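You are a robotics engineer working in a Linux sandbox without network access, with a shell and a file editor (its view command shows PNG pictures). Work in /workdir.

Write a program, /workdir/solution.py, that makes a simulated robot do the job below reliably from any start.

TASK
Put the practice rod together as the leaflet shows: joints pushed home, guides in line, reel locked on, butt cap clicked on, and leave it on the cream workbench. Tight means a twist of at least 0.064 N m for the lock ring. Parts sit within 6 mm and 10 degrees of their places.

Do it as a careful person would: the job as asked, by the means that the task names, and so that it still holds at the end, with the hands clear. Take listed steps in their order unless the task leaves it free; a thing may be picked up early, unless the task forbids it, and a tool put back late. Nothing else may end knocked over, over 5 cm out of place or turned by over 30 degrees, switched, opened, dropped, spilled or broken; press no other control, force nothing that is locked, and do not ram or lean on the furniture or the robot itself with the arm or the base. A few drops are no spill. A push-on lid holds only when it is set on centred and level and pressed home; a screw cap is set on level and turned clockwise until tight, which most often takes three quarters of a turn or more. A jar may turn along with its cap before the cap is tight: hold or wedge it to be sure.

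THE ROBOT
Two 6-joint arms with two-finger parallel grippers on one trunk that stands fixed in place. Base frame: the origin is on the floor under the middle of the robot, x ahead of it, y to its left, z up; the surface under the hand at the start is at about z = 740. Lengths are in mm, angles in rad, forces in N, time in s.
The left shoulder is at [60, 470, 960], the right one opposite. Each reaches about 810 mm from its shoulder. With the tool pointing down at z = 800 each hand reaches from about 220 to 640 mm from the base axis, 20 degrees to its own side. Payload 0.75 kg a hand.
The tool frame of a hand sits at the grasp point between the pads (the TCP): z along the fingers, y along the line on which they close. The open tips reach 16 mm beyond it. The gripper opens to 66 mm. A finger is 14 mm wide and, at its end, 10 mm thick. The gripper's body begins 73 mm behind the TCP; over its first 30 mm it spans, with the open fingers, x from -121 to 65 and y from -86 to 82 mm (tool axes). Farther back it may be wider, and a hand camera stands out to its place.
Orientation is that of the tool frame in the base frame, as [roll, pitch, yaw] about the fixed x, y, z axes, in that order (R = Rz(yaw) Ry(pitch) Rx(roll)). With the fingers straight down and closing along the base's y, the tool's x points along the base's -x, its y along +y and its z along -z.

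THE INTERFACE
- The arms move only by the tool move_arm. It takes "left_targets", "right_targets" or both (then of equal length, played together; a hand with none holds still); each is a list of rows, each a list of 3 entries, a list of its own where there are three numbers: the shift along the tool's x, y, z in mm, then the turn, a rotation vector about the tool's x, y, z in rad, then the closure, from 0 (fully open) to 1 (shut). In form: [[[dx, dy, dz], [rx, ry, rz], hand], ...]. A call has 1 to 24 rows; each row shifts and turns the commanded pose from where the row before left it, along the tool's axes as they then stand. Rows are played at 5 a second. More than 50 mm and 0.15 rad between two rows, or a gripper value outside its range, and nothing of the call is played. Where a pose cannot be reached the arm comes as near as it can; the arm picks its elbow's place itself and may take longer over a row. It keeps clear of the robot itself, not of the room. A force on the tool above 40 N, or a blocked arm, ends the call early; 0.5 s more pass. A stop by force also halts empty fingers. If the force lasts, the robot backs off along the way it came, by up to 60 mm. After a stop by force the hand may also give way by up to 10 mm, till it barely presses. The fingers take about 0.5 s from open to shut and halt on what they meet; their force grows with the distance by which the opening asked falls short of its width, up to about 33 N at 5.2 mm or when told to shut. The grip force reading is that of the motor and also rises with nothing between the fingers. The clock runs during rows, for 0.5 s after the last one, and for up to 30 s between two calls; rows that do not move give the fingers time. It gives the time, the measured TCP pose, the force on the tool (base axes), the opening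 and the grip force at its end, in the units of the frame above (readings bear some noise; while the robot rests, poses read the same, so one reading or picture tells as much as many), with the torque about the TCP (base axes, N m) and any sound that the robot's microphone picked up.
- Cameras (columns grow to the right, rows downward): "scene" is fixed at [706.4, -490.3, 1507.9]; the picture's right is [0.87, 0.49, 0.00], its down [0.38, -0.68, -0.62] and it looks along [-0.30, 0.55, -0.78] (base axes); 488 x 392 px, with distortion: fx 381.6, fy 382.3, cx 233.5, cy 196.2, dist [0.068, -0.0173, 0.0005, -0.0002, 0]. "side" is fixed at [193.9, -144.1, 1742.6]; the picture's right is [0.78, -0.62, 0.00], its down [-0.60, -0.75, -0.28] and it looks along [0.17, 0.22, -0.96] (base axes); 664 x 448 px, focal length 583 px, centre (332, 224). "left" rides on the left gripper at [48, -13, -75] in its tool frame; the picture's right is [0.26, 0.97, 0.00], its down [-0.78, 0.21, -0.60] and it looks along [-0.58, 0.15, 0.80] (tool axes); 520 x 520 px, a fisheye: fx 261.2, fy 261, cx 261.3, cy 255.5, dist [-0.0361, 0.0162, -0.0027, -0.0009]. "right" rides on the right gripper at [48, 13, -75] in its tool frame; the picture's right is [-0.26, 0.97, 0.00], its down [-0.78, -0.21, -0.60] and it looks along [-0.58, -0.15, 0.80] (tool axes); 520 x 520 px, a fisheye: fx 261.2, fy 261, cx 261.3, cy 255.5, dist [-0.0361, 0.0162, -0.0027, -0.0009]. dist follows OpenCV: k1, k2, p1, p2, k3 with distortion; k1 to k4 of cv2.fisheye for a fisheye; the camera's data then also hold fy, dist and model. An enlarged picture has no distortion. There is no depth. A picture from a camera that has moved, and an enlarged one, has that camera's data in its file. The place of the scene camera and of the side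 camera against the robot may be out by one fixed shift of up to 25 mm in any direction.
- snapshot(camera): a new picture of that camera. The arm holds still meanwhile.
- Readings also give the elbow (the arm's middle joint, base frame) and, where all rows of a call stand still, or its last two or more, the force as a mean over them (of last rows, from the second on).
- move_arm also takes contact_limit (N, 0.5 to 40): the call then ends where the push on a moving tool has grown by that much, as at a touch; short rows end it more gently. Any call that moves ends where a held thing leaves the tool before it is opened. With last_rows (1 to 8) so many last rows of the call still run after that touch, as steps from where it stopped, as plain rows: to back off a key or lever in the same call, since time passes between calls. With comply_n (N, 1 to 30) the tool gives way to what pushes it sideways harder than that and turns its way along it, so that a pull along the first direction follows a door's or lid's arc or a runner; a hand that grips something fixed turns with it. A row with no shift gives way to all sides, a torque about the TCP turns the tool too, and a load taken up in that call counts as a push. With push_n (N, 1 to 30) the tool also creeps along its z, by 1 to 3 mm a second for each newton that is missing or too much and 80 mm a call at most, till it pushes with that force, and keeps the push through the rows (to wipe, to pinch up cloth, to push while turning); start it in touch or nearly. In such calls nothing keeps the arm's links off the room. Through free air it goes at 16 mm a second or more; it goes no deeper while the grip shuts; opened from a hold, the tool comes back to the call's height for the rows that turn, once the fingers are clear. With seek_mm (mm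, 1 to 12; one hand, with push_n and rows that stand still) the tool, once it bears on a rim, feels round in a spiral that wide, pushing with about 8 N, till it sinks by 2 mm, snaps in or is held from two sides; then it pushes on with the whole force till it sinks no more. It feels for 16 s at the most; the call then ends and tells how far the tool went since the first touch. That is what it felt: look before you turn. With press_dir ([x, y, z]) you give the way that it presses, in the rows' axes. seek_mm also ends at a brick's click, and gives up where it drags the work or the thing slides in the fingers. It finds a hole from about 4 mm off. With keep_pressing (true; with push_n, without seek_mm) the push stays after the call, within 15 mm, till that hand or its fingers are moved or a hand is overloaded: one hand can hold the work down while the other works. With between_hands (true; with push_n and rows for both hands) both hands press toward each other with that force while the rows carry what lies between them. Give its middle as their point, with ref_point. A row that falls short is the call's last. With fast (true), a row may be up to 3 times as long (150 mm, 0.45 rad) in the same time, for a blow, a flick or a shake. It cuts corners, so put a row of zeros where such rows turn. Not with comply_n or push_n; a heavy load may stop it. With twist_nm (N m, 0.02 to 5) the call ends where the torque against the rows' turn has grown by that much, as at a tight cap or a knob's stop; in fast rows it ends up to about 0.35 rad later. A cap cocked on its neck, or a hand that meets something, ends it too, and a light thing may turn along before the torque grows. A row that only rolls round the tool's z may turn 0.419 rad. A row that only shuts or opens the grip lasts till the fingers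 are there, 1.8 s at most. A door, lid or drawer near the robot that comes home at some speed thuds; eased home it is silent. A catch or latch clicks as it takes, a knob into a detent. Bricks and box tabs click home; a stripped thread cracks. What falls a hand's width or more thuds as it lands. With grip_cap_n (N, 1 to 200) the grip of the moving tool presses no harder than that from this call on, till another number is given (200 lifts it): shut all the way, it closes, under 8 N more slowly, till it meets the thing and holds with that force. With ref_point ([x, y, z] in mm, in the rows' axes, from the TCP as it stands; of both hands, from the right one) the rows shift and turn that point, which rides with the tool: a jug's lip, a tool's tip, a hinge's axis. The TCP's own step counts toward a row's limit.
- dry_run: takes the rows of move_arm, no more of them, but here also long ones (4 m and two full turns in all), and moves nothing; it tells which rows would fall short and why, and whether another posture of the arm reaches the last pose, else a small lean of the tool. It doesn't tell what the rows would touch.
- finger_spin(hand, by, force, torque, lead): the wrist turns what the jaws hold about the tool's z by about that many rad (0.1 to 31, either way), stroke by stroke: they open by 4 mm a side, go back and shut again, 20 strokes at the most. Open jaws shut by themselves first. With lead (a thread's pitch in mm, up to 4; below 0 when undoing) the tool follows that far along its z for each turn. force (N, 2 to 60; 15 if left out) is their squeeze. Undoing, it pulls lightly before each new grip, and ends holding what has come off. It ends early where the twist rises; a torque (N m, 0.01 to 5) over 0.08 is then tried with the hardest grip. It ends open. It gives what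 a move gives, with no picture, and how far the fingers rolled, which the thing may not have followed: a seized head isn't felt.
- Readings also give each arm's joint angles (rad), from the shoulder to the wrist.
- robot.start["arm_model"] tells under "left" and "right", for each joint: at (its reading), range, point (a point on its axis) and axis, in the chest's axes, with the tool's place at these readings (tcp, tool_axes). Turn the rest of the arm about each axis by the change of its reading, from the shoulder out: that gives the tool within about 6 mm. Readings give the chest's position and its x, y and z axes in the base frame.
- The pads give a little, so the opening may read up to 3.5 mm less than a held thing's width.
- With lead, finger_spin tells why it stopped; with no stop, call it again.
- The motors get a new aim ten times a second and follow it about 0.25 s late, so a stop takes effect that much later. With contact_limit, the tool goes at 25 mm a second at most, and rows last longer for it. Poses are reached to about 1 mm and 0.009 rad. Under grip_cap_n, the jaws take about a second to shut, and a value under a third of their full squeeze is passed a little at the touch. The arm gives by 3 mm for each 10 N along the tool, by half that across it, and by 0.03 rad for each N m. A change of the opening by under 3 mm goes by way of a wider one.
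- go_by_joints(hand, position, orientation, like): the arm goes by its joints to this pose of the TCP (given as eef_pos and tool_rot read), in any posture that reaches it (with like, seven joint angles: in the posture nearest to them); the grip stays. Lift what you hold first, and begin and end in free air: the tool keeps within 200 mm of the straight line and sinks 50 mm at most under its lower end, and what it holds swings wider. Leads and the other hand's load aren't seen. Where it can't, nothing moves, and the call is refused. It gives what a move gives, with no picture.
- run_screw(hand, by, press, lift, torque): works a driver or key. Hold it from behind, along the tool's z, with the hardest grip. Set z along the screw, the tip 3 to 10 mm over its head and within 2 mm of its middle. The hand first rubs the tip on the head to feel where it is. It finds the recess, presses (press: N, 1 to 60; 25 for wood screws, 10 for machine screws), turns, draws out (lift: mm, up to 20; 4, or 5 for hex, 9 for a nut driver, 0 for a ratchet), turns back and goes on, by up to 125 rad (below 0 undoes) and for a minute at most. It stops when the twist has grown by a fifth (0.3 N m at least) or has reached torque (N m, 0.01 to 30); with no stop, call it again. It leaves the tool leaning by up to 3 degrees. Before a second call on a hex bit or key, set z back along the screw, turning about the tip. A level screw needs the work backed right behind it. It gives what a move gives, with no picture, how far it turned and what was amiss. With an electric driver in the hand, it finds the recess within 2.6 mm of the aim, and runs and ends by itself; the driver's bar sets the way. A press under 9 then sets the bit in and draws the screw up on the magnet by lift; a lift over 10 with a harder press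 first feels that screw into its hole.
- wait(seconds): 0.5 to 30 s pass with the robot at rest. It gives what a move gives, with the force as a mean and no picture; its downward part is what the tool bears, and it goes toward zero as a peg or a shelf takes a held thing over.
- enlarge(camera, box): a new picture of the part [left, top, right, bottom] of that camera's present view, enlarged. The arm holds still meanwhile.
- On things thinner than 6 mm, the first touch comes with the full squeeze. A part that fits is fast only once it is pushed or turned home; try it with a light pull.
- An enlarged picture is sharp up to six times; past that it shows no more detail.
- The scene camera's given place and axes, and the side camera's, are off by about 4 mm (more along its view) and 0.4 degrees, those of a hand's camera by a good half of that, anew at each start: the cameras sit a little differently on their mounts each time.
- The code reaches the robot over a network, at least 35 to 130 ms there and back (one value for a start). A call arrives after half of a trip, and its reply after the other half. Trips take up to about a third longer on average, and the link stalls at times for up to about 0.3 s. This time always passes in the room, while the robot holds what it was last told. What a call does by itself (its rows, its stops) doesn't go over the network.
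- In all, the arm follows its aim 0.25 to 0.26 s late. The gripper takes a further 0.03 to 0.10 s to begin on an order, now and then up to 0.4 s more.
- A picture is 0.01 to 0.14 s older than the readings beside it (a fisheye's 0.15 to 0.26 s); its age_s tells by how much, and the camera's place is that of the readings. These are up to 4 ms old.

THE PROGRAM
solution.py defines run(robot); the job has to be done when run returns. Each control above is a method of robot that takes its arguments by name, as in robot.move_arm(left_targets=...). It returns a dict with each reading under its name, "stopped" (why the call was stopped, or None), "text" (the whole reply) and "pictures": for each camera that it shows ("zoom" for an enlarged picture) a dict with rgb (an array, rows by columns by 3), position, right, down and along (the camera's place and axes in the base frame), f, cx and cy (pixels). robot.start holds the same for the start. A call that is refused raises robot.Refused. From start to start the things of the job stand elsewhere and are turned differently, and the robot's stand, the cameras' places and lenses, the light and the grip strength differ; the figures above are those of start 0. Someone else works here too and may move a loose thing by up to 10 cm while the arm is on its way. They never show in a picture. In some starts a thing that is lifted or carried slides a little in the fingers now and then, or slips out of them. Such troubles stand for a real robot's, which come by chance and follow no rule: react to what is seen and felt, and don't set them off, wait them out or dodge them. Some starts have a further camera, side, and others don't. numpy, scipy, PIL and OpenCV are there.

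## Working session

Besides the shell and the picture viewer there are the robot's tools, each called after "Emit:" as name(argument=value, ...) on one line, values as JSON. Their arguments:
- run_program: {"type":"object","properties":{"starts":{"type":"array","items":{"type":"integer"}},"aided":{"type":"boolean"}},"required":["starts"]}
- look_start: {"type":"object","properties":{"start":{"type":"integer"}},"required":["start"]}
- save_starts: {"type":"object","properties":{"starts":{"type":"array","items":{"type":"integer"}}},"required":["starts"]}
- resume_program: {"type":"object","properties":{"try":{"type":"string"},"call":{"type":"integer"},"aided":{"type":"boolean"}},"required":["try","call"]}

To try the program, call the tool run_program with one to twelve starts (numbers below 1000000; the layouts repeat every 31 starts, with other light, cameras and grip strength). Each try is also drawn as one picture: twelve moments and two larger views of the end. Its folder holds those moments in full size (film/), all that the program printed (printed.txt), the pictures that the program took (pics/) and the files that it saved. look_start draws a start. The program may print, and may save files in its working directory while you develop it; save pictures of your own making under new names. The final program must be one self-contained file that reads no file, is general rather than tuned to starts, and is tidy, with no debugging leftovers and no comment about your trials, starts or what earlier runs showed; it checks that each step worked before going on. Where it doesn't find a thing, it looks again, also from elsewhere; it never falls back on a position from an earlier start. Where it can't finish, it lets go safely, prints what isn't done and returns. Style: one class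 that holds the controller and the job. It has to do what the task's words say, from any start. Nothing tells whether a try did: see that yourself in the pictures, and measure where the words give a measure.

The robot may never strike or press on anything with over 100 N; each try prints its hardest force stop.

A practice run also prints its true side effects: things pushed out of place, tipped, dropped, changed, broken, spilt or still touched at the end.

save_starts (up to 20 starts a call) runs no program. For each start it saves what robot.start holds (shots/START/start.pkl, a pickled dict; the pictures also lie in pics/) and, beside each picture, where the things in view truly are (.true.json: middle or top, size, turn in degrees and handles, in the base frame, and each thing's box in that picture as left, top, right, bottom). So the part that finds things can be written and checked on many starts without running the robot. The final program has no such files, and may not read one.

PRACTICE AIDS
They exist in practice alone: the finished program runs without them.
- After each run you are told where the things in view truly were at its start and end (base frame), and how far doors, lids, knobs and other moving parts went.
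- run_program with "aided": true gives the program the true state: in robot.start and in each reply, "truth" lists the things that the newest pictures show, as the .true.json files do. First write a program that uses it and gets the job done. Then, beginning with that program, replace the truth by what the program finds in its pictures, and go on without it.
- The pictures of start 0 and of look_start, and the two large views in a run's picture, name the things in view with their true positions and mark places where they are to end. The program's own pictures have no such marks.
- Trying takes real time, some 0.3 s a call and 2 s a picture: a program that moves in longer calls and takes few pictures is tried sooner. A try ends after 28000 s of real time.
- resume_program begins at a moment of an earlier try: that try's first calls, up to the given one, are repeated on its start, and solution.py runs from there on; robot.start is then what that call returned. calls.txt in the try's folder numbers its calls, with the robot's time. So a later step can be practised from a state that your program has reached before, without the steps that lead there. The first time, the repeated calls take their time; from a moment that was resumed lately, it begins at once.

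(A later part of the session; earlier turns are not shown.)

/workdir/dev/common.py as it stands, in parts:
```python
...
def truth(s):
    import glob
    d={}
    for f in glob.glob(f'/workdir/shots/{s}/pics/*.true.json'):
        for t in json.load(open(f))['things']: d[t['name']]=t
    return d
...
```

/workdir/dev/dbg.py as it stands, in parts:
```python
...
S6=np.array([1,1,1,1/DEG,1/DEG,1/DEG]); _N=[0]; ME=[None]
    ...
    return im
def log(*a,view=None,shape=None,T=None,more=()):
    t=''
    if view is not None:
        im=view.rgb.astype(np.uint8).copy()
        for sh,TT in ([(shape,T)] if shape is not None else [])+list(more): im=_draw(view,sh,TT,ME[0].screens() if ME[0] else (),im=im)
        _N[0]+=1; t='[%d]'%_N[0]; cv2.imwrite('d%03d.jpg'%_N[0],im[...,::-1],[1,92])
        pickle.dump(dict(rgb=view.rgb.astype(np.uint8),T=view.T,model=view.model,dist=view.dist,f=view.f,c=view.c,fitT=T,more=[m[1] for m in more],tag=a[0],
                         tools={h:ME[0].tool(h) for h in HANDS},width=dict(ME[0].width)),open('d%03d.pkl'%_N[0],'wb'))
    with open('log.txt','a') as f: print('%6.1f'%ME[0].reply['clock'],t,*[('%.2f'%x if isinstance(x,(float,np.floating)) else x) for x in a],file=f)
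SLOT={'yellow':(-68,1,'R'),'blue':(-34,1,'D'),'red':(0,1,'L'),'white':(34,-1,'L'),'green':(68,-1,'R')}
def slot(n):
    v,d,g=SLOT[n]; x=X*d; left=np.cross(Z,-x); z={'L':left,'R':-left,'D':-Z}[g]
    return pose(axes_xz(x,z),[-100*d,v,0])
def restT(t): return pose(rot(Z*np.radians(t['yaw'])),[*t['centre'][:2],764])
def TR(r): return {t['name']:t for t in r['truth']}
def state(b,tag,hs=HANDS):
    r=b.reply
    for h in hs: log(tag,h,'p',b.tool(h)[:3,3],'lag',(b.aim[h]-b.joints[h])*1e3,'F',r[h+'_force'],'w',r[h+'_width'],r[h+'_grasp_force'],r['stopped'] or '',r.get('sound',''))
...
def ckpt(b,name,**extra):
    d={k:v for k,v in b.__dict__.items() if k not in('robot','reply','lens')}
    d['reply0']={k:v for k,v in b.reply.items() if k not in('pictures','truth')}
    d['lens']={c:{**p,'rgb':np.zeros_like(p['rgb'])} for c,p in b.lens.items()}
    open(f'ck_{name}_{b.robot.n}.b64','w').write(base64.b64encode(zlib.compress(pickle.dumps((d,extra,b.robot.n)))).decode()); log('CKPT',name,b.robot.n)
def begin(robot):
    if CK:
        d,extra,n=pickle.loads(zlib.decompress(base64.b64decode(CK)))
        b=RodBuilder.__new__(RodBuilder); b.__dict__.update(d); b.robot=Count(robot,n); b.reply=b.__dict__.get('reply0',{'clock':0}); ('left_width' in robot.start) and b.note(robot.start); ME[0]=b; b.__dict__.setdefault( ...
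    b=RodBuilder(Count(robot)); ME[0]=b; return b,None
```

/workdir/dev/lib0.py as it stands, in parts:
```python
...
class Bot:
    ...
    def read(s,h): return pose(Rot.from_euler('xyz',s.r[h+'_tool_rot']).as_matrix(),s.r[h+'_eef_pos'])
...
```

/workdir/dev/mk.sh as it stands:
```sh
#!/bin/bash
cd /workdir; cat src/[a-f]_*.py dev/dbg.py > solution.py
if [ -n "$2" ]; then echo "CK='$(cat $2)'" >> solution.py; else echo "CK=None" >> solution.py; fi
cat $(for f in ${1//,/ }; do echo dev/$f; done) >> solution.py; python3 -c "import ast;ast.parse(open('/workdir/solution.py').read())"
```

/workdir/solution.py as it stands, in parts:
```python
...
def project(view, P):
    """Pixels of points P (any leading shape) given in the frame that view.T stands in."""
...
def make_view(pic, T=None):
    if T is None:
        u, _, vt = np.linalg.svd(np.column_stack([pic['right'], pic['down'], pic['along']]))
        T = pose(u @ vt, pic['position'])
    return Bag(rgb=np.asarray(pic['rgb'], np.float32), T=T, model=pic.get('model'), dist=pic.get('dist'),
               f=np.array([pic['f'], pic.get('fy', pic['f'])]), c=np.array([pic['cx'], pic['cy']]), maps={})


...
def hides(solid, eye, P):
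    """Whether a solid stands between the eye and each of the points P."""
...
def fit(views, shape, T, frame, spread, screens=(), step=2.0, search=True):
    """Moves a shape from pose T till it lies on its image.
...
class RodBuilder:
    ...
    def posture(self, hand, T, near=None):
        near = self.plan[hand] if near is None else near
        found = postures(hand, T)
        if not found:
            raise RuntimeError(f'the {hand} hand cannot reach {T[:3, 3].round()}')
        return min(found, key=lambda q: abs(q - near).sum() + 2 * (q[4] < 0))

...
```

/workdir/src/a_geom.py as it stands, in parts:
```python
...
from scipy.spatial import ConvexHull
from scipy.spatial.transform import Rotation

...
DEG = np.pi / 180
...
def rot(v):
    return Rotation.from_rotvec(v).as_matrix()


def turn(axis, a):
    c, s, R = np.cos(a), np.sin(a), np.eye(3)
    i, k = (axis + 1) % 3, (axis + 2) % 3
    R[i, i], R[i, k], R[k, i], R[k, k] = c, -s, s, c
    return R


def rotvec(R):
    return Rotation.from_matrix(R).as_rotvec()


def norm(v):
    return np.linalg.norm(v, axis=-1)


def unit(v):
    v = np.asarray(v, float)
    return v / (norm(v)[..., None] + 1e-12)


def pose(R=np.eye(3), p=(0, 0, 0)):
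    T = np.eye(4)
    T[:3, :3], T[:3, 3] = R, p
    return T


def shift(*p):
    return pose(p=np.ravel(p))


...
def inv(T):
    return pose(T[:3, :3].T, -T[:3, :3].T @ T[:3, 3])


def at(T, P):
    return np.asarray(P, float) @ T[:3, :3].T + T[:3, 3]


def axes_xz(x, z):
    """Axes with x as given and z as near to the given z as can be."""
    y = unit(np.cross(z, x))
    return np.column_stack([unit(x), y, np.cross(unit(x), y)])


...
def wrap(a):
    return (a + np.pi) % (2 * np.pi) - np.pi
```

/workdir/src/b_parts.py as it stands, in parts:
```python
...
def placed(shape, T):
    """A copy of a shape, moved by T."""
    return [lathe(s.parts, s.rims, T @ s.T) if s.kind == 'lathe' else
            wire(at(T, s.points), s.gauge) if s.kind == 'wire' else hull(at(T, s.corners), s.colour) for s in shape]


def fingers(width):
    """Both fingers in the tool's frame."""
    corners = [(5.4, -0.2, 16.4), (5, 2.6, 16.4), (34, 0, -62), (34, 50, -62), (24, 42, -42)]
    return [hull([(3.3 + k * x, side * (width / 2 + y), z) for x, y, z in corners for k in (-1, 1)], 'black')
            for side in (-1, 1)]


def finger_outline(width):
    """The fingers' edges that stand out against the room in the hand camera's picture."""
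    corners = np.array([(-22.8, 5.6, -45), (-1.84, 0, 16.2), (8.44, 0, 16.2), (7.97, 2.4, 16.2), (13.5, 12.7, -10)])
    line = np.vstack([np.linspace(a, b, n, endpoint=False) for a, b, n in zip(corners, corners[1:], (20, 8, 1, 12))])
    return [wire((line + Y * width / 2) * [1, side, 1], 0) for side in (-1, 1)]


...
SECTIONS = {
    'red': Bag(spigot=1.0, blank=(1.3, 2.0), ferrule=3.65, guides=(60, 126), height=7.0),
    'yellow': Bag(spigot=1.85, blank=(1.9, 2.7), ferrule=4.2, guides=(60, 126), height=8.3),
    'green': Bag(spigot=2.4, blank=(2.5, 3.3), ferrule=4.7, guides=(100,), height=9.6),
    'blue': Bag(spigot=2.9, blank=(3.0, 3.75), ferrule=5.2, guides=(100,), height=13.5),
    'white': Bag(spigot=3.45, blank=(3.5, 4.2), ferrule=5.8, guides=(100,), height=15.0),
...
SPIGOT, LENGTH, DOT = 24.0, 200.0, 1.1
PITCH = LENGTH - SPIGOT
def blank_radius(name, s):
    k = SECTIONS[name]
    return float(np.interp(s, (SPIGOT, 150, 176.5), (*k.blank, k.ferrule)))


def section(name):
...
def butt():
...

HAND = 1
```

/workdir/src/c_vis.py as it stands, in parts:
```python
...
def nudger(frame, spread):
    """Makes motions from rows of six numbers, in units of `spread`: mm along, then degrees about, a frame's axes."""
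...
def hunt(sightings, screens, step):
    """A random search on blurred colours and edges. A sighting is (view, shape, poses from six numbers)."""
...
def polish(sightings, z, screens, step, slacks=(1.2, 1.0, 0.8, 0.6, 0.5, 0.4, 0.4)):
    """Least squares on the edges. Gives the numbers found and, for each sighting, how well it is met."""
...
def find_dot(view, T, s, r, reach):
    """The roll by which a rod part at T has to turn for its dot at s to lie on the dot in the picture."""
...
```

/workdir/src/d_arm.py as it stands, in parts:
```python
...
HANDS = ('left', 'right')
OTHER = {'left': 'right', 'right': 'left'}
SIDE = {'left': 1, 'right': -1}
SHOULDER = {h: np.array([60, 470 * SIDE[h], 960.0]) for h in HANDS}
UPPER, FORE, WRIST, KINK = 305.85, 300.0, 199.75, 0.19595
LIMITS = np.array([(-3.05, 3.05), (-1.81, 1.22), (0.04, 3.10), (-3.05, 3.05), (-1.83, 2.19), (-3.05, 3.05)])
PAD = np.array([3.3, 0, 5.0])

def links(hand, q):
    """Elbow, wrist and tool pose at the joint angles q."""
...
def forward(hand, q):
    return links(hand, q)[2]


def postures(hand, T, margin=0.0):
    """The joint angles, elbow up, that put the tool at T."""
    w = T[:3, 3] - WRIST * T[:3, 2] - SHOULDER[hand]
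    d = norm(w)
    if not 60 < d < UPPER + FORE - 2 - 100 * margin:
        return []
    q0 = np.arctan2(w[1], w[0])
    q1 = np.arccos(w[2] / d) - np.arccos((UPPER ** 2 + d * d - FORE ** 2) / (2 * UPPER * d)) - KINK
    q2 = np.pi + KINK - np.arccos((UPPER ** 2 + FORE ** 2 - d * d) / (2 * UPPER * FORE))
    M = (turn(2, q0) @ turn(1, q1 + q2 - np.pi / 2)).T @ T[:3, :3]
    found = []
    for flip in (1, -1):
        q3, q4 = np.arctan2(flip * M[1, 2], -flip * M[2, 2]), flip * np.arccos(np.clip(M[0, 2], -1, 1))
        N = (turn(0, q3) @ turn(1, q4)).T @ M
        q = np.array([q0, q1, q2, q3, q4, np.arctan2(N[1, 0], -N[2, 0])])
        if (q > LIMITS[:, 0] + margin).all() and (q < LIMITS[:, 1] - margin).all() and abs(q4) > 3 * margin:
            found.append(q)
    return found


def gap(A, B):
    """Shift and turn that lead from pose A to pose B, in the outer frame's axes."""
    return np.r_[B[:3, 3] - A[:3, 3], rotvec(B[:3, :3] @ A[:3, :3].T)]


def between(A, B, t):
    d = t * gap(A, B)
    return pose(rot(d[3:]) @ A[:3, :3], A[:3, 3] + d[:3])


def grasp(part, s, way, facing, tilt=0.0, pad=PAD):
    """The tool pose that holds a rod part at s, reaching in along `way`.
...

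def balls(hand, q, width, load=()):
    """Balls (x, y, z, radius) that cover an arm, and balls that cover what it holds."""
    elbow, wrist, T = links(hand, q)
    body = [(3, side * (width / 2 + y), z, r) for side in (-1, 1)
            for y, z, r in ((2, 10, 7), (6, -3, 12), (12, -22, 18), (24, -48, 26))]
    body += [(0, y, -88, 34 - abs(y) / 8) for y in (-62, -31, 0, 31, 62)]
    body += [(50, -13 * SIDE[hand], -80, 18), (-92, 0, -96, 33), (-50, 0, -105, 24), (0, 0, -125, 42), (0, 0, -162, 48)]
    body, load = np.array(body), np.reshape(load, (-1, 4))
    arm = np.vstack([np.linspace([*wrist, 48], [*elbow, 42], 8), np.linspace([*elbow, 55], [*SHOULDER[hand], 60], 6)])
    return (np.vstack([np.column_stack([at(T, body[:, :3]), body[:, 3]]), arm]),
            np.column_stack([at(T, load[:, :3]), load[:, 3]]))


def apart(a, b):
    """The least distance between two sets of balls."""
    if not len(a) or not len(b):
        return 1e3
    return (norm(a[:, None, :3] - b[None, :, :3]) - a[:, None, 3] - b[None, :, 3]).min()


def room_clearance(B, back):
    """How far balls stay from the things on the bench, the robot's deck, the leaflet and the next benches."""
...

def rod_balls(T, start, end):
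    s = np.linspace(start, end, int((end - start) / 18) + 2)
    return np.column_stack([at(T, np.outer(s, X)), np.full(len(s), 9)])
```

```bash
cd /workdir
python3 - <<'E'
s=open('/workdir/src/d_arm.py').read()
i=s.index('def postures('); j=s.index('def gap(')
s=s[:i]+'''def posture(hand, T, margin=0.0):
    """The joint angles, elbow up, that put the tool at T; None if there are none."""
    w = T[:3, 3] - WRIST * T[:3, 2] - SHOULDER[hand]
    d = norm(w)
    if not 60 < d < UPPER + FORE - 2 - 100 * margin:
        return None
    q0 = np.arctan2(w[1], w[0])
    q1 = np.arccos(w[2] / d) - np.arccos((UPPER ** 2 + d * d - FORE ** 2) / (2 * UPPER * d)) - KINK
    q2 = np.pi + KINK - np.arccos((UPPER ** 2 + FORE ** 2 - d * d) / (2 * UPPER * FORE))
    M = (turn(2, q0) @ turn(1, q1 + q2 - np.pi / 2)).T @ T[:3, :3]
    q3, q4 = np.arctan2(M[1, 2], -M[2, 2]), np.arccos(np.clip(M[0, 2], -1, 1))
    N = (turn(0, q3) @ turn(1, q4)).T @ M
    q = np.array([q0, q1, q2, q3, q4, np.arctan2(N[1, 0], -N[2, 0])])
    return q if (q > LIMITS[:, 0] + margin).all() and (q < LIMITS[:, 1] - margin).all() else None


'''+s[j:]
s=s.replace("(-1.83, 2.19)","(0.15, 2.19)").replace("PAD = np","WEIGHT = np.array([3, 3, 2.5, 1, 1, 0.6])\nPAD = np")
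i=s.index('def balls('); j=s.index('def apart(')
s=s[:i]+'''def grip_roll(H):
    """From which side a hand holds a rod part: 0 with the guides turned away from it."""
    return np.arctan2(-H[2, 1], H[2, 2])


FINGER_BALLS = np.array([(3, side * y, z, r) for side in (-1, 1)
                         for y, z, r in ((2, 10, 7), (6, -3, 12), (12, -22, 18), (24, -48, 26))], float)
HAND_BALLS = np.array([(0, y, -88, 34 - abs(y) / 8) for y in (-62, -31, 0, 31, 62)] + [
    (50, -13, -80, 18), (-92, 0, -96, 33), (-50, 0, -105, 24), (0, 0, -125, 42), (0, 0, -162, 48)])
ALONG_ARM = np.linspace(0, 1, 7)[:, None]


def balls(hand, q, width, load=()):
    """Balls (x, y, z, radius) that cover a hand, its arm, and what it holds."""
    elbow, wrist, T = links(hand, q)
    held = np.vstack([FINGER_BALLS + np.sign(FINGER_BALLS) * [0, width / 2, 0, 0], HAND_BALLS * [1, SIDE[hand], 1, 1],
                      np.reshape(load, (-1, 4))])
    held[:, :3] = at(T, held[:, :3])
    arm = np.vstack([np.r_[a, ra] + ALONG_ARM * np.r_[b - a, rb - ra]
                     for a, b, ra, rb in ((wrist, elbow, 48, 42), (elbow, SHOULDER[hand], 55, 60))])
    return held[:18], arm, held[18:]


'''+s[j:]
s=s.replace("return (norm(a[:, None, :3] - b[None, :, :3]) - a[:, None, 3] - b[None, :, 3]).min()","return (cdist(a[:, :3], b[:, :3]) - a[:, 3:] - b[:, 3]).min()")
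s=s.replace('''def rod_balls(T, start, end):
    s = np.linspace(start, end, int((end - start) / 18) + 2)
    return np.column_stack([at(T, np.outer(s, X)), np.full(len(s), 9)])
''','''def rod_balls(start, end, radius=9):
    s = np.linspace(start, end, int((end - start) / 18) + 2)
    return np.column_stack([np.outer(s, X), np.full(len(s), radius)])
''')
open('/workdir/src/d_arm.py','w').write(s)
s=open('/workdir/src/a_geom.py').read()
open('/workdir/src/a_geom.py','w').write(s.replace("from scipy.spatial.transform","from scipy.spatial.distance import cdist\nfrom scipy.spatial.transform"))
s=open('/workdir/src/b_parts.py').read()
s=s.replace("HAND = 1\n","HAND = 1\nSHAPES = {**{name: section(name) for name in SECTIONS}, 'butt': butt()}\nORDER = (*SECTIONS, 'butt')\n")
s=s.replace("""    k = SECTIONS[name]
    return float(np.interp""","""    if name == 'butt':
        return 4.15
    k = SECTIONS[name]
    return float(np.interp""")
open('/workdir/src/b_parts.py','w').write(s)
E
cat > src/e_ctrl.py <<'E'


MOUNT = {'left': pose(rot([-0.5441, -0.4184, 1.2642]), [48, -13, -75.3]),
         'right': pose(rot([-0.4489, -0.582, 1.7593]), [48, 13, -75.3])}
DOWN = axes_xz(-X, -Z)
PARK = {h: pose(DOWN, [300, 380 * SIDE[h], 1020]) for h in HANDS}


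class Setback(Exception):
    """A step did not work; it may be tried again."""


class RodBuilder:
    """The controller of both arms, and the job."""

    def __init__(self, robot):
        self.robot = robot
        self.joints, self.width = {}, {}
        self.note(robot.start)
        self.aim, self.plan = dict(self.joints), dict(self.joints)
        self.offset = {h: np.zeros(6) for h in HANDS}
        self.lag = {h: np.array([[-3, -24, -9, -3, -3, -3], [3, 10, 6, 3, 3, 3]]) * 1e-3 for h in HANDS}
        self.trend = {h: np.zeros(6) for h in HANDS}
        self.closure = {h: 0.0 for h in HANDS}
        self.mount = dict(MOUNT)
        self.lens = robot.start['pictures']
        self.back = 590.0
        self.held = {h: None for h in HANDS}
        self.place = {}
        self.rod = ['red']

    # ------------------------------------------------------------- moving

    def note(self, reply):
        self.reply = reply
        for h in HANDS:
            sign = np.array([-SIDE[h], 1, 1, -SIDE[h], 1, -SIDE[h]])
            self.joints[h] = np.array(reply[h + '_joint angles'])[[0, 1, 3, 4, 5, 6]] * sign
            self.width[h] = reply[h + '_width']

    def angles(self, hand):
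        return self.joints[hand] + self.offset[hand]

    def tool(self, hand):
        return forward(hand, self.angles(hand))

    def planned(self, hand):
        return forward(hand, self.plan[hand])

    def reach(self, hand, T):
        q = posture(hand, T)
        if q is None:
            raise Setback(f'the {hand} hand cannot reach {T[:3, 3].round()}')
        return q

    def path(self, hand, goal):
        """Joint angles on the way to given joint angles, or on the straight way to a pose."""
        if goal.ndim == 1:
            return np.linspace(self.plan[hand], goal, 25)
        way = [self.reach(hand, between(self.planned(hand), goal, t)) for t in np.linspace(0, 1, 25)[1:]]
        return np.array([self.plan[hand], *way])

    def rows(self, hand, way):
        """Rows that lead through the joint angles, each joint aimed ahead by what its friction holds it back."""
        rows, (low, high) = [], self.lag[hand]
        for q in way:
            self.trend[hand] = np.clip(self.trend[hand] + (q - self.plan[hand]) / 0.0015, -1, 1)
            aim = q - self.offset[hand] + (high + low + self.trend[hand] * (high - low)) / 2
            step = inv(forward(hand, self.aim[hand])) @ forward(hand, aim)
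            rows.append([step[:3, 3].tolist(), rotvec(step[:3, :3]).tolist(), self.closure[hand]])
            self.aim[hand], self.plan[hand] = aim, q
        return rows

    def play(self, ways, rest=1, **options):
        """Leads the hands through joint angles, one set a row. Gives the reason of a stop, if any."""
        count = len(next(iter(ways.values()))) + rest
        ways = {h: np.vstack([way] + [way[-1]] * rest) for h, way in ways.items()}
        before = dict(self.joints)
        for i in range(0, count, 24):
            rows = {h + '_targets': self.rows(h, way[i:i + 24]) for h, way in ways.items()}
            self.note(self.robot.move_arm(**rows, **options))
            watch(self)
            if self.reply['stopped'] or 'out of reach' in self.reply['text']:
                for h in ways:
                    self.aim[h], self.plan[h] = self.joints[h], self.angles(h)
                log('STOP', self.reply['stopped'] or 'fell short')
                return self.reply['stopped'] or 'fell short'
        for h in ways if not options else ():
            for k in np.flatnonzero((abs(self.joints[h] - before[h]) > 0.08) & (abs(self.trend[h]) == 1)):
                side = int(self.trend[h][k] > 0)
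                self.lag[h][side, k] += 0.3 * np.clip(self.aim[h][k] - self.joints[h][k] - self.lag[h][side, k], -0.01, 0.01)

    def move(self, goals, step=22, swing=0.1, rest=1, **options):
        """Moves one or both hands; a row covers about `step` mm and `swing` rad at most."""
        ways = {h: self.path(h, goal) for h, goal in goals.items()}
        count = 2
        for h, way in ways.items():
            poses = [forward(h, q) for q in way]
            d = np.array([gap(a, b) for a, b in zip(poses, poses[1:])])
            count = max(count, 24 * norm(d[:, :3]).max() / step, 24 * norm(d[:, 3:]).max() / swing,
                        24 * abs(np.diff(way, axis=0)).max() / 0.2)
        pace = np.ones(int(np.ceil(count))) if count < 6 else np.r_[0.3, 0.7, np.ones(int(count) - 1), 0.7, 0.3]
        t = 24 * np.cumsum(pace) / pace.sum()
        return self.play({h: np.column_stack([np.interp(t, range(25), c) for c in way.T]) for h, way in ways.items()},
                         rest, **options)

    def relax(self, *hands):
        """Takes the push out of the arms, where they stand."""
        for h in hands:
            self.plan[h], self.trend[h] = self.angles(h), np.zeros(6)
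        self.play({h: [self.plan[h]] for h in hands})

    def grip(self, hand, width, rows=3, **options):
        """Opens or shuts the fingers while the arm stands."""
        self.closure[hand] = float(np.clip(1 - width / 66, 0, 1))
        self.play({hand: [self.plan[hand]]}, rows - 1, **options)

    # ----------------------------------------------------------- planning

    def load(self, hand):
        """Balls that cover what a hand holds, in the tool's frame."""
        part = self.held[hand]
        if not part:
            return ()
        B = rod_balls(-PITCH * (len(self.rod) - 1) * (part.name == self.rod[-1]), LENGTH)
        return np.column_stack([at(part.H, B[:, :3]), B[:, 3]])

    def clearance(self, hand, way):
        """For each of these joint angles: the room to the other arm, and to everything else."""
        other = OTHER[hand]
        still = np.vstack(balls(other, self.angles(other), self.width[other], self.load(other)))
        width, carried, room = max(self.width[hand], 66 * (1 - self.closure[hand])), self.load(hand), []
        for q in way:
            body, arm, load = balls(hand, q, width, carried)
            moving = np.vstack([body, arm[:-3], load])
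            room.append((apart(moving, still), min(apart(load, arm), room_clearance(moving, self.back))))
        return np.array(room)

    def route(self, hand, end):
        """Joint angles by which an arm gets through free air to `end`, or None."""
        start = self.plan[hand]
        ends = self.clearance(hand, (start, end))
        if ends[1, 0] < 0:
            return None

        def free(stops):
            way = np.vstack([np.linspace(a, b, int(norm((b - a) * WEIGHT) / 0.1) + 2) for a, b in zip(stops, stops[1:])])
            need = np.minimum(*[c - 3 + 25 * norm((way - q) * WEIGHT)[:, None] for c, q in zip(ends, (start, end))])
            return all((self.clearance(hand, way[k::6]) >= np.minimum(20, need[k::6])).all() for k in (3, 0, 5, 1, 4, 2))

        dice, routes = np.random.default_rng(2), [[start, end]]
        for k in range(600):
            shares = ([0.5], [0.1], [0.9], [0.15, 0.85])[k % 4]
            common = dice.standard_normal(6) * dice.uniform(0.3, 2) / WEIGHT
            vias = [start + t * (end - start) + common + dice.standard_normal(6) * 0.2 / WEIGHT for t in shares]
            routes.append([start, *np.clip(vias, LIMITS[:, 0] + 0.1, LIMITS[:, 1] - 0.1), end])
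        routes.sort(key=lambda stops: norm(np.diff(stops, axis=0) * WEIGHT).sum())
        return next(filter(free, routes), None)

    def travel(self, hand, goal, yielding=True):
        """Takes a hand through free air to a pose or to joint angles; the other arm makes way if it has to."""
        end = goal if goal.ndim == 1 else self.reach(hand, goal)
        route = self.route(hand, end)
        if route is None and yielding:
            log('making way for', hand)
            self.travel(OTHER[hand], shift(0, 0, 40) @ PARK[OTHER[hand]], False)
            route = self.route(hand, end)
        if route is None:
            raise Setback(f'there is no free way for the {hand} hand {self.clearance(hand, (self.plan[hand], end))}')
        log('travel', hand, len(route), self.clearance(hand, [route[0], end]).ravel().round())
        for q in route[1:]:
            if self.move({hand: q}, step=30, swing=0.08 if len(self.load(hand)) > 15 else 0.12):
                raise Setback(f'the {hand} hand was stopped on its way')

    def stage(self, scene, centre, toward):
        """Finds where in the air two hands best work together.

        `scene(u)` gives each hand's poses in the rod's frame, and a cost, for a free number u. The point
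        `centre` of the rod comes near the middle of the bench, and its tip points to the side `toward`.
        """
        loads = {h: self.load(h) for h in HANDS}

        def rod_pose(z):
            x, y, height, yaw, rise = np.array([410, 0, 960, 0, 0.3]) + z[:5] * [50, 70, 50, 0.2, 0.2]
            R = turn(2, yaw - toward * np.pi / 2) @ turn(1, rise) @ turn(0, z[5] * 2)
            return pose(R, [x, y, height]) @ shift(-centre, 0, 0)

        def cost(z):
            W, (poses, total) = rod_pose(z), scene(z[6])
            ways = {h: [posture(h, W @ T, 0.06) for T in poses[h]] for h in poses}
            if any(q is None for way in ways.values() for q in way) or max(np.ptp(w, axis=0).max() for w in ways.values()) > 1.5:
                return 1e6 + z @ z
            for h, way in ways.items():
                edge = np.minimum(way - LIMITS[:, 0], LIMITS[:, 1] - way).min(0) - [0, 0, 0.3, 0, 0.2, 0]
                total += 60 * (np.maximum(0.35 - edge, 0) ** 2).sum() + 0.2 * norm((way[0] - self.plan[h]) * WEIGHT)
            for k in (0, -1):
                (body_a, arm_a, load_a), (body_b, arm_b, load_b) = (balls(h, ways[h][k], 20, loads[h]) for h in poses)
                bodies = np.vstack([body_a, body_b, load_a, load_b])
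                room = [room_clearance(np.vstack([bodies, arm_a[:-3], arm_b[:-3]]), self.back), apart(arm_a, arm_b),
                        apart(arm_a[1:], np.vstack([body_b, load_a, load_b])),
                        apart(arm_b[1:], np.vstack([body_a, load_a, load_b]))]
                total += (np.maximum(40 - np.array(room), 0) ** 2).sum() / 150
            return total + 0.25 * z[:5] @ z[:5]

        dice = np.random.default_rng(3)
        tried = [(cost(z), z) for z in dice.standard_normal((500, 7))]
        for size in (0.4, 0.3, 0.2, 0.12, 0.08):
            tried = sorted(tried, key=lambda t: t[0])[:5]
            tried += [(cost(z), z) for _, near in tried for z in near + size * dice.standard_normal((14, 7))]
        best, z = min(tried, key=lambda t: t[0])
        log('stage', best, z)
        if best > 60:
            raise Setback('there is no room for both hands')
        return rod_pose(z), z[6]

    # ------------------------------------------------------------- seeing

    def eye(self, hand):
        return self.tool(hand) @ self.mount[hand]

    def look(self, hand, points=None):
        """A picture from a hand's camera: the whole of it, or the part about some points."""
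        if points is not None:
            uv = project(make_view(self.lens[hand], self.eye(hand)), np.array(points))
            half = max(44, np.ptp(uv, axis=0).max() / 2 + 12)
            if half < 130:
                u, v = np.clip((uv.min(0) + uv.max(0)) / 2, half, 520 - half)
                box = [float(x) for x in (u - half, v - half, u + half, v + half)]
                return make_view(self.robot.enlarge(camera=hand, box=box)['pictures']['zoom'], self.eye(hand))
        return make_view(self.robot.snapshot(camera=hand)['pictures'][hand], self.eye(hand))

    def screens(self):
        return [(self.tool(h), fingers(self.width[h])) for h in HANDS]

    def find_mount(self, hand):
        """Learns how the camera sits on the hand from where it sees the fingers."""
        view = self.look(hand)
        view.T = MOUNT[hand]
        seen = fit(view, finger_outline(self.width[hand]), np.eye(4), shift(view.T[:3, 3]), (2.8, 2.2, 3.2, 0.2, 0.2, 0.2))
        self.mount[hand] = inv(seen.T) @ MOUNT[hand]
        return seen.edges > 0.75

    def sight_poses(self, hand, target, count):
        """Postures that show a target and together tell the most about the joints' zero errors."""
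        dice, choices, screen = np.random.default_rng(1), [], fingers(40)
        while len(choices) < 80:
            R = turn(1, dice.uniform(-1.5, 0.4)) @ turn(0, dice.uniform(-0.5, 0.5)) @ DOWN @ turn(2, dice.uniform(-2, 2))
            T = pose(R, dice.uniform((260, -170, 900), (480, 170, 1040)) + Y * max(0, SIDE[hand]) * 160)
            view, q = Bag(**{**vars(make_view({**self.lens[hand], 'rgb': 0})), 'T': T @ self.mount[hand]}), posture(hand, T, 0.15)
            if (q is not None and abs(q[3]) < 2.2 and unit(view.T[:3, 3] - target)[2] > 0.45
                    and norm(project(view, target) - view.c) < 160 and self.clearance(hand, [q]).min() > 25
                    and not any(hides(f, self.mount[hand][:3, 3], at(inv(T), [target]))[0] for f in screen)):
                choices.append(q)
        known, chosen = np.eye(6) * 1e-2, []
        gains = [np.column_stack([gap(forward(hand, q), forward(hand, q + d)) * [1, 1, 1, 200, 200, 200]
                                  for d in np.eye(6) * 1e-3]) for q in choices]
        for _ in range(count):
            i = max(range(len(choices)), key=lambda i: np.linalg.slogdet(known + gains[i].T @ gains[i])[1])
            known += gains[i].T @ gains[i]
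            gains.pop(i)
            chosen.append(choices.pop(i))
        return sorted(chosen, key=lambda q: q[5])

    def find_offsets(self, shape, T, views=6):
        """Learns the joints' zero errors by looking at one standing thing from many postures."""
        seen = []
        corners = [(x, y, 0) for x in (-110, 110) for y in (-85, 85)]
        for hand in HANDS:
            for q in self.sight_poses(hand, T[:3, 3], views):
                self.travel(hand, q)
                view = self.look(hand, at(T, corners))
                found = fit(view, shape, T, view.T, (8, 8, 8, 3, 3, 3), self.screens(), step=4)
                found = fit(view, shape, found.T, found.T, (4, 4, 4, 3, 3, 3), self.screens(), step=4)
                log('cal', hand, q, found.edges, found.colour, gap(T, found.T) * S6, view=view, shape=shape, T=found.T)
                if found.edges > 0.5:
                    seen.append((hand, self.joints[hand], inv(self.tool(hand)) @ found.T))
            self.travel(hand, PARK[hand])
        dump('cal', (seen, T))

        def misfit(x):
            place = pose(turn(2, x[14]) @ T[:3, :3], T[:3, 3] + [x[12], x[13], 0])
            errors = [gap(forward(h, q + x[6 * HANDS.index(h):][:6]), place @ inv(M)) / [1.5, 1.5, 1.5, .007, .007, .007]
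                      for h, q, M in seen]
            return np.concatenate(errors + [x[:12] / np.tile([0.015, 0.015, 0.015, 0.04, 0.04, 0.04], 2)])

        best = least_squares(misfit, np.zeros(15), loss='soft_l1', f_scale=2, x_scale='jac')
        log('offsets', best.x[:12] / DEG, best.x[12:] / [1, 1, DEG], 'rms', best.fun[:-12].std())
        self.offset = {'left': best.x[:6], 'right': best.x[6:12]}
        self.plan = {h: self.plan[h] + self.offset[h] for h in HANDS}
        return pose(turn(2, best.x[14]) @ T[:3, :3], T[:3, 3] + [*best.x[12:14], 0])
E
cat > src/f_job.py <<'E'

    # ------------------------------------------------------------ holding

    def carried(self, hand):
        return self.tool(hand) @ self.held[hand].H

    def see(self, hand, name, T, spread, frame=None, points=None):
        """Looks at a part that is expected at T, and gives its pose. The doubt widens if it is not met there."""
        view = self.look(hand, None if points is None else at(T, points))
        frame = T @ shift(100, 0, 0) if frame is None else frame
        for wider in (1, 2.5):
            found = fit(view, SHAPES[name], T, frame, np.multiply(spread, wider), self.screens())
            log('see', hand, name, found.edges, found.colour, int(found.count), gap(frame, found.T @ inv(T) @ frame) * S6,
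                view=view, shape=SHAPES[name], T=found.T)
            if found.edges > 0.65 and found.count > 15:
                return found.T
        raise Setback(f'the {name} part is not where it was')

    def grip_frame(self, hand):
        """The axes about which a held part can slide and swing between the pads."""
        T = self.tool(hand)
        return pose(axes_xz(self.carried(hand)[:3, 0], T[:3, 2]), at(T, PAD))

    def check_hold(self, hand):
        """Sees how a part lies in the fingers now."""
        part = self.held[hand]
        if self.width[hand] < 0.8:
            raise Setback(f'the {part.name} part is not in the {hand} hand')
        T = self.see(hand, part.name, self.carried(hand), (2, 1, 2, 2, 2, 1), self.grip_frame(hand))
        part.H = inv(self.tool(hand)) @ T
        log('   held at', at(inv(part.H), PAD), 'dir', part.H[:3, 0], 'g', grip_roll(part.H) / DEG, 'w', self.width[hand])

    def pick(self, hand, name, grips, opening):
        """Lifts a part off the bench by the first of `grips(pose)` that the hand can reach."""
        T = self.place[name]
        choice = next((k for k, G in enumerate(grips(T))
                       if all(posture(hand, shift(0, 0, up) @ G, 0.06) is not None for up in (0, 110))), None)
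        if choice is None:
            raise Setback(f'the {hand} hand cannot reach the {name} part')
        self.closure[hand] = 0.0
        self.travel(hand, shift(0, 0, 70) @ grips(T)[choice])
        T = self.see(hand, name, T, (4, 4, 4, 3, 1.5, 1.5))
        self.closure[hand] = 1 - opening / 66
        self.move({hand: shift(0, 0, 22) @ grips(T)[choice]}, step=10)
        T = self.place[name] = self.see(hand, name, T, (2, 2, 2, 2, 0.5, 0.5))
        self.move({hand: grips(T)[choice]}, step=6)
        H = inv(self.tool(hand)) @ T
        log('   before closing', at(inv(H), PAD))
        self.grip(hand, 0, 4)
        self.held[hand] = Bag(name=name, H=shift(0, -at(H, at(inv(H), PAD) * X)[1], 0) @ H)
        self.move({hand: shift(0, 0, 25) @ self.planned(hand)}, step=8, rest=0)
        self.move({hand: shift(0, 0, 70) @ self.planned(hand)})
        self.check_hold(hand)

    def pick_section(self, hand, name):
        s, tilt = (78, 22 * (name != 'red')) if name in ('red', 'yellow') else (58, 20)
        self.pick(hand, name, lambda T: [grasp(T, s, rot(T[:3, 0] * lean * DEG) @ -Z, -1, tilt * DEG)
                                         for lean in (0, 5, -5, 10, -10, 15, -15)], 28)

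    def hand_over(self, giver, s, next_roll):
        """The other hand takes the rod at s, with its camera toward the butt and facing the dots."""
        taker, part = OTHER[giver], self.held[giver]
        facing_dots = (180 + 10 * SIDE[taker]) * DEG

        def grip_at(T, u):
            return grasp(T, s, T[:3, :3] @ turn(0, facing_dots + 0.5 * u) @ Z, 1, 15 * DEG)

        def scene(u):
            now, then = (abs(wrap(facing_dots + 0.5 * u - g)) / DEG for g in (grip_roll(part.H), next_roll))
            cost = 0.6 * u * u + (max(0, 116 - now) / 3) ** 2 + (max(0, 70 - then, then - 120) / 8) ** 2
            G = grip_at(np.eye(4), u)
            return {giver: [inv(part.H), inv(part.H) @ shift(0, 0, -60), inv(part.H)], taker: [G @ shift(0, 0, -45), G]}, cost

        W, u = self.stage(scene, 110, -1)
        self.travel(giver, W @ inv(part.H))
        self.check_hold(giver)
        self.closure[taker] = 0.4
        T = self.carried(giver)
        self.travel(taker, grip_at(T, u) @ shift(0, 0, -45), False)
        T = self.see(taker, part.name, T, (4, 4, 4, 3, 2, 2))
        self.move({taker: grip_at(T, u) @ shift(0, 0, -16)}, step=8)
        T = self.see(taker, part.name, T, (2, 2, 2, 2, 1, 1))
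        self.move({taker: grip_at(T, u)}, step=5)
        H = inv(self.tool(taker)) @ T
        log('   before closing', at(inv(H), PAD), 'g', grip_roll(H) / DEG)
        self.grip(taker, 0, 4)
        if self.width[taker] < 0.8:
            raise Setback(f'the {taker} hand missed the rod')
        self.held[taker] = Bag(name=part.name, H=shift(0, -at(H, s * X)[1], 0) @ H)
        self.relax(giver, taker)
        self.let_go(giver)
        self.check_hold(taker)

    def let_go(self, hand, opening=30, back=60):
        self.grip(hand, opening)
        self.held[hand] = None
        self.move({hand: self.planned(hand) @ shift(0, 0, -back)}, step=12)

    # ------------------------------------------------------------ joining

    def relate(self, holder, points, skew, doubt):
        """Sees two held parts with both cameras. `skew` is what the worker's true pose differs by from its reading.

        Gives the holder's view, the parts' poses and the new skew.
        """
        worker = OTHER[holder]
        shape = {h: SHAPES[self.held[h].name] for h in HANDS}
        place = {holder: self.carried(holder), worker: skew @ self.carried(worker)}
        frame = {holder: self.grip_frame(holder), worker: skew @ self.grip_frame(worker)}
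        points = np.vstack([at(place[holder], points[0]), at(place[worker], points[1])])
        views = {holder: self.look(holder, points), worker: self.look(worker, at(inv(skew), points))}
        views[worker].T = skew @ views[worker].T
        screens = [(self.tool(holder), fingers(self.width[holder])), (skew @ self.tool(worker), fingers(self.width[worker]))]
        for wider in (1, 3):
            solids = screens + [(place[h], shape[h]) for h in HANDS if doubt < 2]
            T = {h: fit(views[h], shape[h], place[h], frame[h], np.array([1, 0.4, 1, 0.1, 1, 0.5]) * wider, solids, 1.2).T
                 for h in HANDS}
            arm = nudger(shift(points.mean(0)), np.array([1, 1, 1, 0.4, 0.4, 0.4]) * doubt * wider)
            z = hunt([(views[holder], shape[worker], lambda z: arm(z) @ T[worker]),
                      (views[worker], shape[holder], lambda z: np.linalg.inv(arm(z)) @ T[holder])], solids, 1.2)
            slide = {h: nudger(frame[h], (1, 0.4, 1.5, 0.1, 2, 0.5)) for h in HANDS}
            sightings = [(views[holder], shape[holder], lambda z: slide[holder](z[:, 6:12]) @ T[holder]),
                         (views[holder], shape[worker], lambda z: arm(z[:, :6]) @ slide[worker](z[:, 12:]) @ T[worker]),
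                         (views[worker], shape[worker], lambda z: slide[worker](z[:, 12:]) @ T[worker]),
                         (views[worker], shape[holder],
                          lambda z: np.linalg.inv(arm(z[:, :6])) @ slide[holder](z[:, 6:12]) @ T[holder])]
            z, found = polish(sightings, np.r_[z, np.zeros(12)], solids, 1.2)
            log('relate', np.array([f.edges for f in found]), [int(f.count) for f in found], gap(found[0].T, found[1].T)[3:] / DEG, at(inv(found[0].T), found[1].T[:3, 3]),
                view=views[holder], shape=shape[holder], T=found[0].T, more=[(shape[worker], found[1].T)], quiet=True)
            log(view=views[worker], shape=shape[worker], T=found[2].T, more=[(shape[holder], found[3].T)])
            if min(f.edges for f in found) > 0.65 and min(f.count for f in found) > 10:
                self.held[holder].H = inv(self.tool(holder)) @ found[0].T
                self.held[worker].H = inv(skew @ self.tool(worker)) @ found[2].T
                return views[holder], arm(z[None, :6])[0] @ skew
        raise Setback('the two parts are not seen together')

    def sight_joint(self, holder, skew, doubt):
        """The pose of the worker's part in the frame of the holder's, its roll taken from the dots; and the new skew."""
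        worker = OTHER[holder]
        view, skew = self.relate(holder, ([168 * X], [34 * X]), skew, doubt)
        dotted = 0
        for h, s, T in ((holder, 173, self.carried(holder)), (worker, 29, skew @ self.carried(worker))):
            roll = find_dot(view, T, s, blank_radius(self.held[h].name, s), 40)
            if roll is not None:
                self.held[h].H, dotted = self.held[h].H @ pose(turn(0, roll)), dotted + 1
        M = inv(self.carried(holder)) @ skew @ self.carried(worker)
        log('   joint', M[:3, 3] - LENGTH * X, rotvec(M[:3, :3]) / DEG, dotted)
        return M, skew, dotted == 2

    def join(self, holder):
        """Pushes the spigot of the worker's part home in the ferrule of the holder's, dots in line."""
        worker = OTHER[holder]
        a, b = self.held[holder], self.held[worker]
        poses = {holder: [inv(a.H)], worker: [shift(LENGTH + 45, 0, 0) @ inv(b.H), shift(PITCH - 12, 0, 0) @ inv(b.H)]}
        W, _ = self.stage(lambda u: (poses, u * u), LENGTH, -1)
        self.travel(holder, W @ inv(a.H))
        self.check_hold(holder)
        self.travel(worker, self.carried(holder) @ poses[worker][0], False)
        self.check_hold(worker)
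        G = self.carried(holder) @ shift(LENGTH + 12, 0, 0) @ inv(b.H)
        self.move({worker: G}, step=8)
        M, skew, _ = self.sight_joint(holder, np.eye(4), 4)

        def along(d):
            return shift(d * self.carried(holder)[:3, 0])

        def corrected(M, s, share=1.0):
            A = self.carried(holder)
            return A @ between(M, shift(s, 0, 0), share) @ inv(M) @ inv(A) @ self.planned(worker)

        G = corrected(M, LENGTH + 4.5)
        for attempt in range(12):
            self.move({worker: along(13) @ G}, step=8, rest=0)
            self.move({worker: G}, step=5)
            M, skew, dotted = self.sight_joint(holder, skew, 1)
            error = rotvec(M[:3, :3]) / DEG
            if norm(M[1:3, 3]) < 1.1 + 0.05 * attempt and M[0, 3] < LENGTH + 7 and dotted and abs(error).max() < 2.5:
                self.move({worker: along(LENGTH - 7 - M[0, 3]) @ G}, step=3)
                inside, skew, dotted = self.sight_joint(holder, skew, 1)
                if norm(inside[1:3, 3]) < 1.5 and inside[0, 3] < LENGTH - 3.5:
                    break
                log('MISSED')
                self.move({worker: G}, step=5, rest=0)
            G = corrected(M, LENGTH + 4.5, 0.8)
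        else:
            raise Setback(f'the {b.name} spigot does not find its ferrule')
        G = corrected(inside, PITCH)
        R = self.planned(holder)
        for extra in (7, 11, 15):
            self.move({worker: along(-extra) @ G, holder: along(0.4 * extra) @ R}, step=4)
            state(self, 'pushed')
            self.relax(holder, worker)
            M, skew, _ = self.sight_joint(holder, skew, 1.5)
            if M[0, 3] < PITCH + 0.8:
                self.rod.append(b.name)
                self.let_go(holder)
                return
        raise Setback(f'the {b.name} spigot does not go home')
E
python3 - <<'E'
s=open('/workdir/dev/dbg.py').read()
s=s.replace("def log(*a,view=None,shape=None,T=None,more=()):","def dump(n,o): pickle.dump(o,open(n+'.pkl','wb'))\ndef log(*a,view=None,shape=None,T=None,more=(),quiet=False):")
s=s.replace("tag=a[0],","tag=a[:3],")
s=s.replace("    with open('log.txt','a') as f: print(","    if not a: return\n    with open('log.txt','a') as f: print(")
s+='''_W={}
def watch(b):
    r=b.reply
    for h in HANDS:
        if b.held[h] and b.closure[h]==1:
            w,f=r[h+'_width'],r[h+'_grasp_force']
            if f<25: log('TROUBLE',h,b.held[h].name,'w',w,'f',f)
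    if r.get('sound') or 'sound' in r['text'] or 'click' in r['text']: log('SOUND',r.get('sound'),[l for l in r['text'].split('\\n') if 'sound' in l or 'click' in l])
def truthlog(b,*names):
    t=TR(b.robot.snapshot(camera='scene')) 
    for n,v in t.items():
        if any(k in n for k in names): log('TRUTH',n,v.get('centre'),v.get('yaw'),v.get('size'))
'''
open('/workdir/dev/dbg.py','w').write(s)
E
cat > dev/e14.py <<'E'
def run(robot):
    b,k=begin(robot)
    if not k:
        t=TR(robot.start); b.back=t['cork-gripped butt section']['centre'][0]+40
        b.move({h:b.reach(h,PARK[h]) for h in HANDS},step=30)
        for h in HANDS: log(h,b.find_mount(h),b.mount[h][:3,3])
        ALL=sum([placed(section(n),slot(n)) for n in SLOT],[])
        R0=b.find_offsets(ALL,restT(t['section rest']))
        b.place={n:R0@slot(n) for n in SLOT}
        ckpt(b,'cal')
    G={'yellow':-90,'green':-90,'blue':0,'white':90,'butt':90}
    for i,n in enumerate(SECTIONS):
        if i<len(b.rod)-(b.held['right'] is None): continue
        b.pick_section('left',n)
        if i: b.join('right'); ckpt(b,'joined_'+n)
        if n=='white': break
        b.hand_over('left',155,G[ORDER[i+1]]*DEG); ckpt(b,'over_'+n)
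    b.check_hold('left'); log('end',view=make_view(b.robot.snapshot(camera='scene')['pictures']['scene']))
E
dev/mk.sh e14.py; python3 -m pyflakes solution.py 2>&1 | head
```

```text
python3.13: No module named pyflakes
```

```bash
cd /workdir/dev; cat > fake.py <<'E'
"""kinematic dry run of solution.py: python3 fake.py START.. (vision stubbed)"""
import sys,os,time,pickle,json,glob
os.environ['OMP_NUM_THREADS']='1'
src=open('/workdir/solution.py').read(); exec(src)
from common import load,truth
os.makedirs('/tmp/fk',exist_ok=True); os.chdir('/tmp/fk')
class Fake:
    Refused=KeyError
    def __init__(s,n):
        s.start=dict(load(n)); s.start['truth']=[dict(v,name=k) for k,v in truth(n).items()]; s.q={}; s.w={h:66. for h in HANDS}; s.t=0; s.calls=0
        for h in HANDS: s.q[h]=np.array(s.start[h+'_joint angles'])[[0,1,3,4,5,6]]*s.sg(h)
    def sg(s,h): return np.array([-SIDE[h],1,1,-SIDE[h],1,-SIDE[h]])
    def out(s):
        r=dict(stopped=None,text='',clock=s.t); s.calls+=1
        for h in HANDS: r.update({h+'_joint angles':np.insert(s.q[h]*s.sg(h),2,0),h+'_width':s.w[h],h+'_grasp_force':32,h+'_force':[0,0,0],h+'_moment':[0,0,0]})
        return r
    def move_arm(s,**k):
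        for h in HANDS:
            rows=k.get(h+'_targets',[])
            T=forward(h,s.q[h])
            for d,r,c in rows:
                assert norm(np.array(d))<=50 and norm(np.array(r))<=.15,(d,r)
                T=T@pose(rot(r),d); s.w[h]=max(4,66*(1-c))
            if rows:
                q=posture(h,T,-.04); assert q is not None,(h,T); s.q[h]=q; n=len(rows)
        s.t+=n*.2+.6; return s.out()
    def wait(s,**k): return s.out()
    def finger_spin(s,hand,**k): s.w[hand]=36; return s.out()
    def snapshot(s,camera): s.calls+=1; return dict(pictures=s.start['pictures'],truth=s.start['truth'])
def stub():
    R=RodBuilder
    R.find_mount=lambda s,h:True
    def fo(s,shape,T,views=6):
        for h in HANDS:
            for q in s.sight_poses(h,T[:3,3],views): s.travel(h,q)
            s.travel(h,PARK[h])
        return T
    R.find_offsets=fo
    R.see=lambda s,hand,name,T,*a,**k:T
    R.relate=lambda s,holder,points,skew,doubt,*a,**k:(None,skew)
    globals()['find_dot']=lambda *a:0.
    _i=R.__init__
    def init(s,r): _i(s,r); s.lag={h:np.zeros((2,6)) for h in HANDS}
    R.__init__=init
stub()
if os.path.exists('/workdir/dev/fakestub.py'): exec(open('/workdir/dev/fakestub.py').read())
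for n in map(int,sys.argv[1:]):
    if os.path.exists('log.txt'): os.remove('log.txt')
    f=Fake(n); t=time.time()
    try: run(f); r='ok'
    except Setback as e: r=repr(e)
    L=open('log.txt').read().split('\n')
    print(n,r,'sim %.0f calls %d cpu %.0f'%(f.t,f.calls,time.time()-t),'stages',[l.split()[2] for l in L if ' stage ' in l],'yield',sum('making way' in l for l in L),flush=True)
E
cat common.py | head -12; python3 fake.py 0 5; grep "stage\|travel\|way" /tmp/fk/log.txt | tail -40
```

```text
import pickle, json, numpy as np, cv2
from PIL import Image
def load(s): return pickle.load(open(f'/workdir/shots/{s}/start.pkl','rb'))
def truth(s):
    import glob
    d={}
    for f in glob.glob(f'/workdir/shots/{s}/pics/*.true.json'):
        for t in json.load(open(f))['things']: d[t['name']]=t
    return d
def sheet(imgs,cols,path,size=None):
    if size is None: size=(max(i.shape[1] for i in imgs),max(i.shape[0] for i in imgs))
    rows=(len(imgs)+cols-1)//cols
   3.6  travel left 2 [584.  85. 213. 118.]
   8.4  travel left 2 [213. 118. 218.  85.]
  10.0  travel left 2 [218.  85. 311.  49.]
  12.8  travel left 2 [311.  49. 546. 118.]
  17.8  travel left 2 [546. 118. 315. 151.]
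  20.8  travel left 2 [315. 151. 463.  57.]
  28.4  travel left 2 [463.  57. 584.  85.]
  33.6  travel right 2 [584.  85. 186.  55.]
  43.2  travel right 2 [186.  55. 212. 136.]
  51.2  travel right 2 [212. 136. 324.  67.]
  55.0  travel right 2 [324.  67. 225.  88.]
  56.8  travel right 2 [225.  88. 247.  73.]
  62.0  travel right 2 [247.  73. 266. 126.]
  65.4  travel right 2 [266. 126. 584.  85.]
  69.8  travel left 2 [584.  85. 379.  42.]
  81.2  stage 4.85 [-1.74 -0.89  0.43 -1.29 -1.39 -0.07  1.21]
  81.2  travel left 3 [372.  67. 141.  59.]
  91.2  travel right 2 [141.  85.  36. 166.]
 104.6  making way for left
 104.6  travel right 2 [ 42. 139. 254.  85.]
 109.2  travel left 3 [247.  41. 322.  42.]
 125.8  stage 1.16 [ 0.06 -0.39 -0.25  0.01 -0.08 -0.52  0.  ]
 125.8  travel right 2 [315.  85.  13. 140.]
 130.0  travel left 2 [13. 67. 27. 90.]
 149.0  stage 1.35 [-0.57  0.3   0.34  0.51 -0.47 -0.56 -0.64]
 149.0  travel left 2 [ 40. 111.   5. 131.]
 150.4  travel right 3 [  8. 158.  28.  71.]
 174.4  travel left 3 [ 38. 163.  18.  42.]
 187.4  stage 0.46 [-0.29  0.32 -0.4  -0.02  0.04 -0.62 -0.07]
 187.4  travel right 2 [ 4. 92. 76. 61.]
 189.0  travel left 2 [76. 67. 27. 77.]
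 204.4  stage 2.89 [-1.27 -0.01  0.55  1.    0.75 -0.43 -1.64]
 204.4  travel left 3 [ 40. 100.  17. 134.]Traceback (most recent call last):
  File "/workdir/dev/fake.py", line 50, in <module>
    try: run(f); r='ok'
         ~~~^^^
  File "<string>", line 1144, in run
  File "<string>", line 941, in hand_over
  File "<string>", line 735, in travel
  File "<string>", line 730, in route
  File "<string>", line 721, in free
  File "<string>", line 721, in <genexpr>
ValueError: operands could not be broadcast together with shapes (0,) (0,2) 
```

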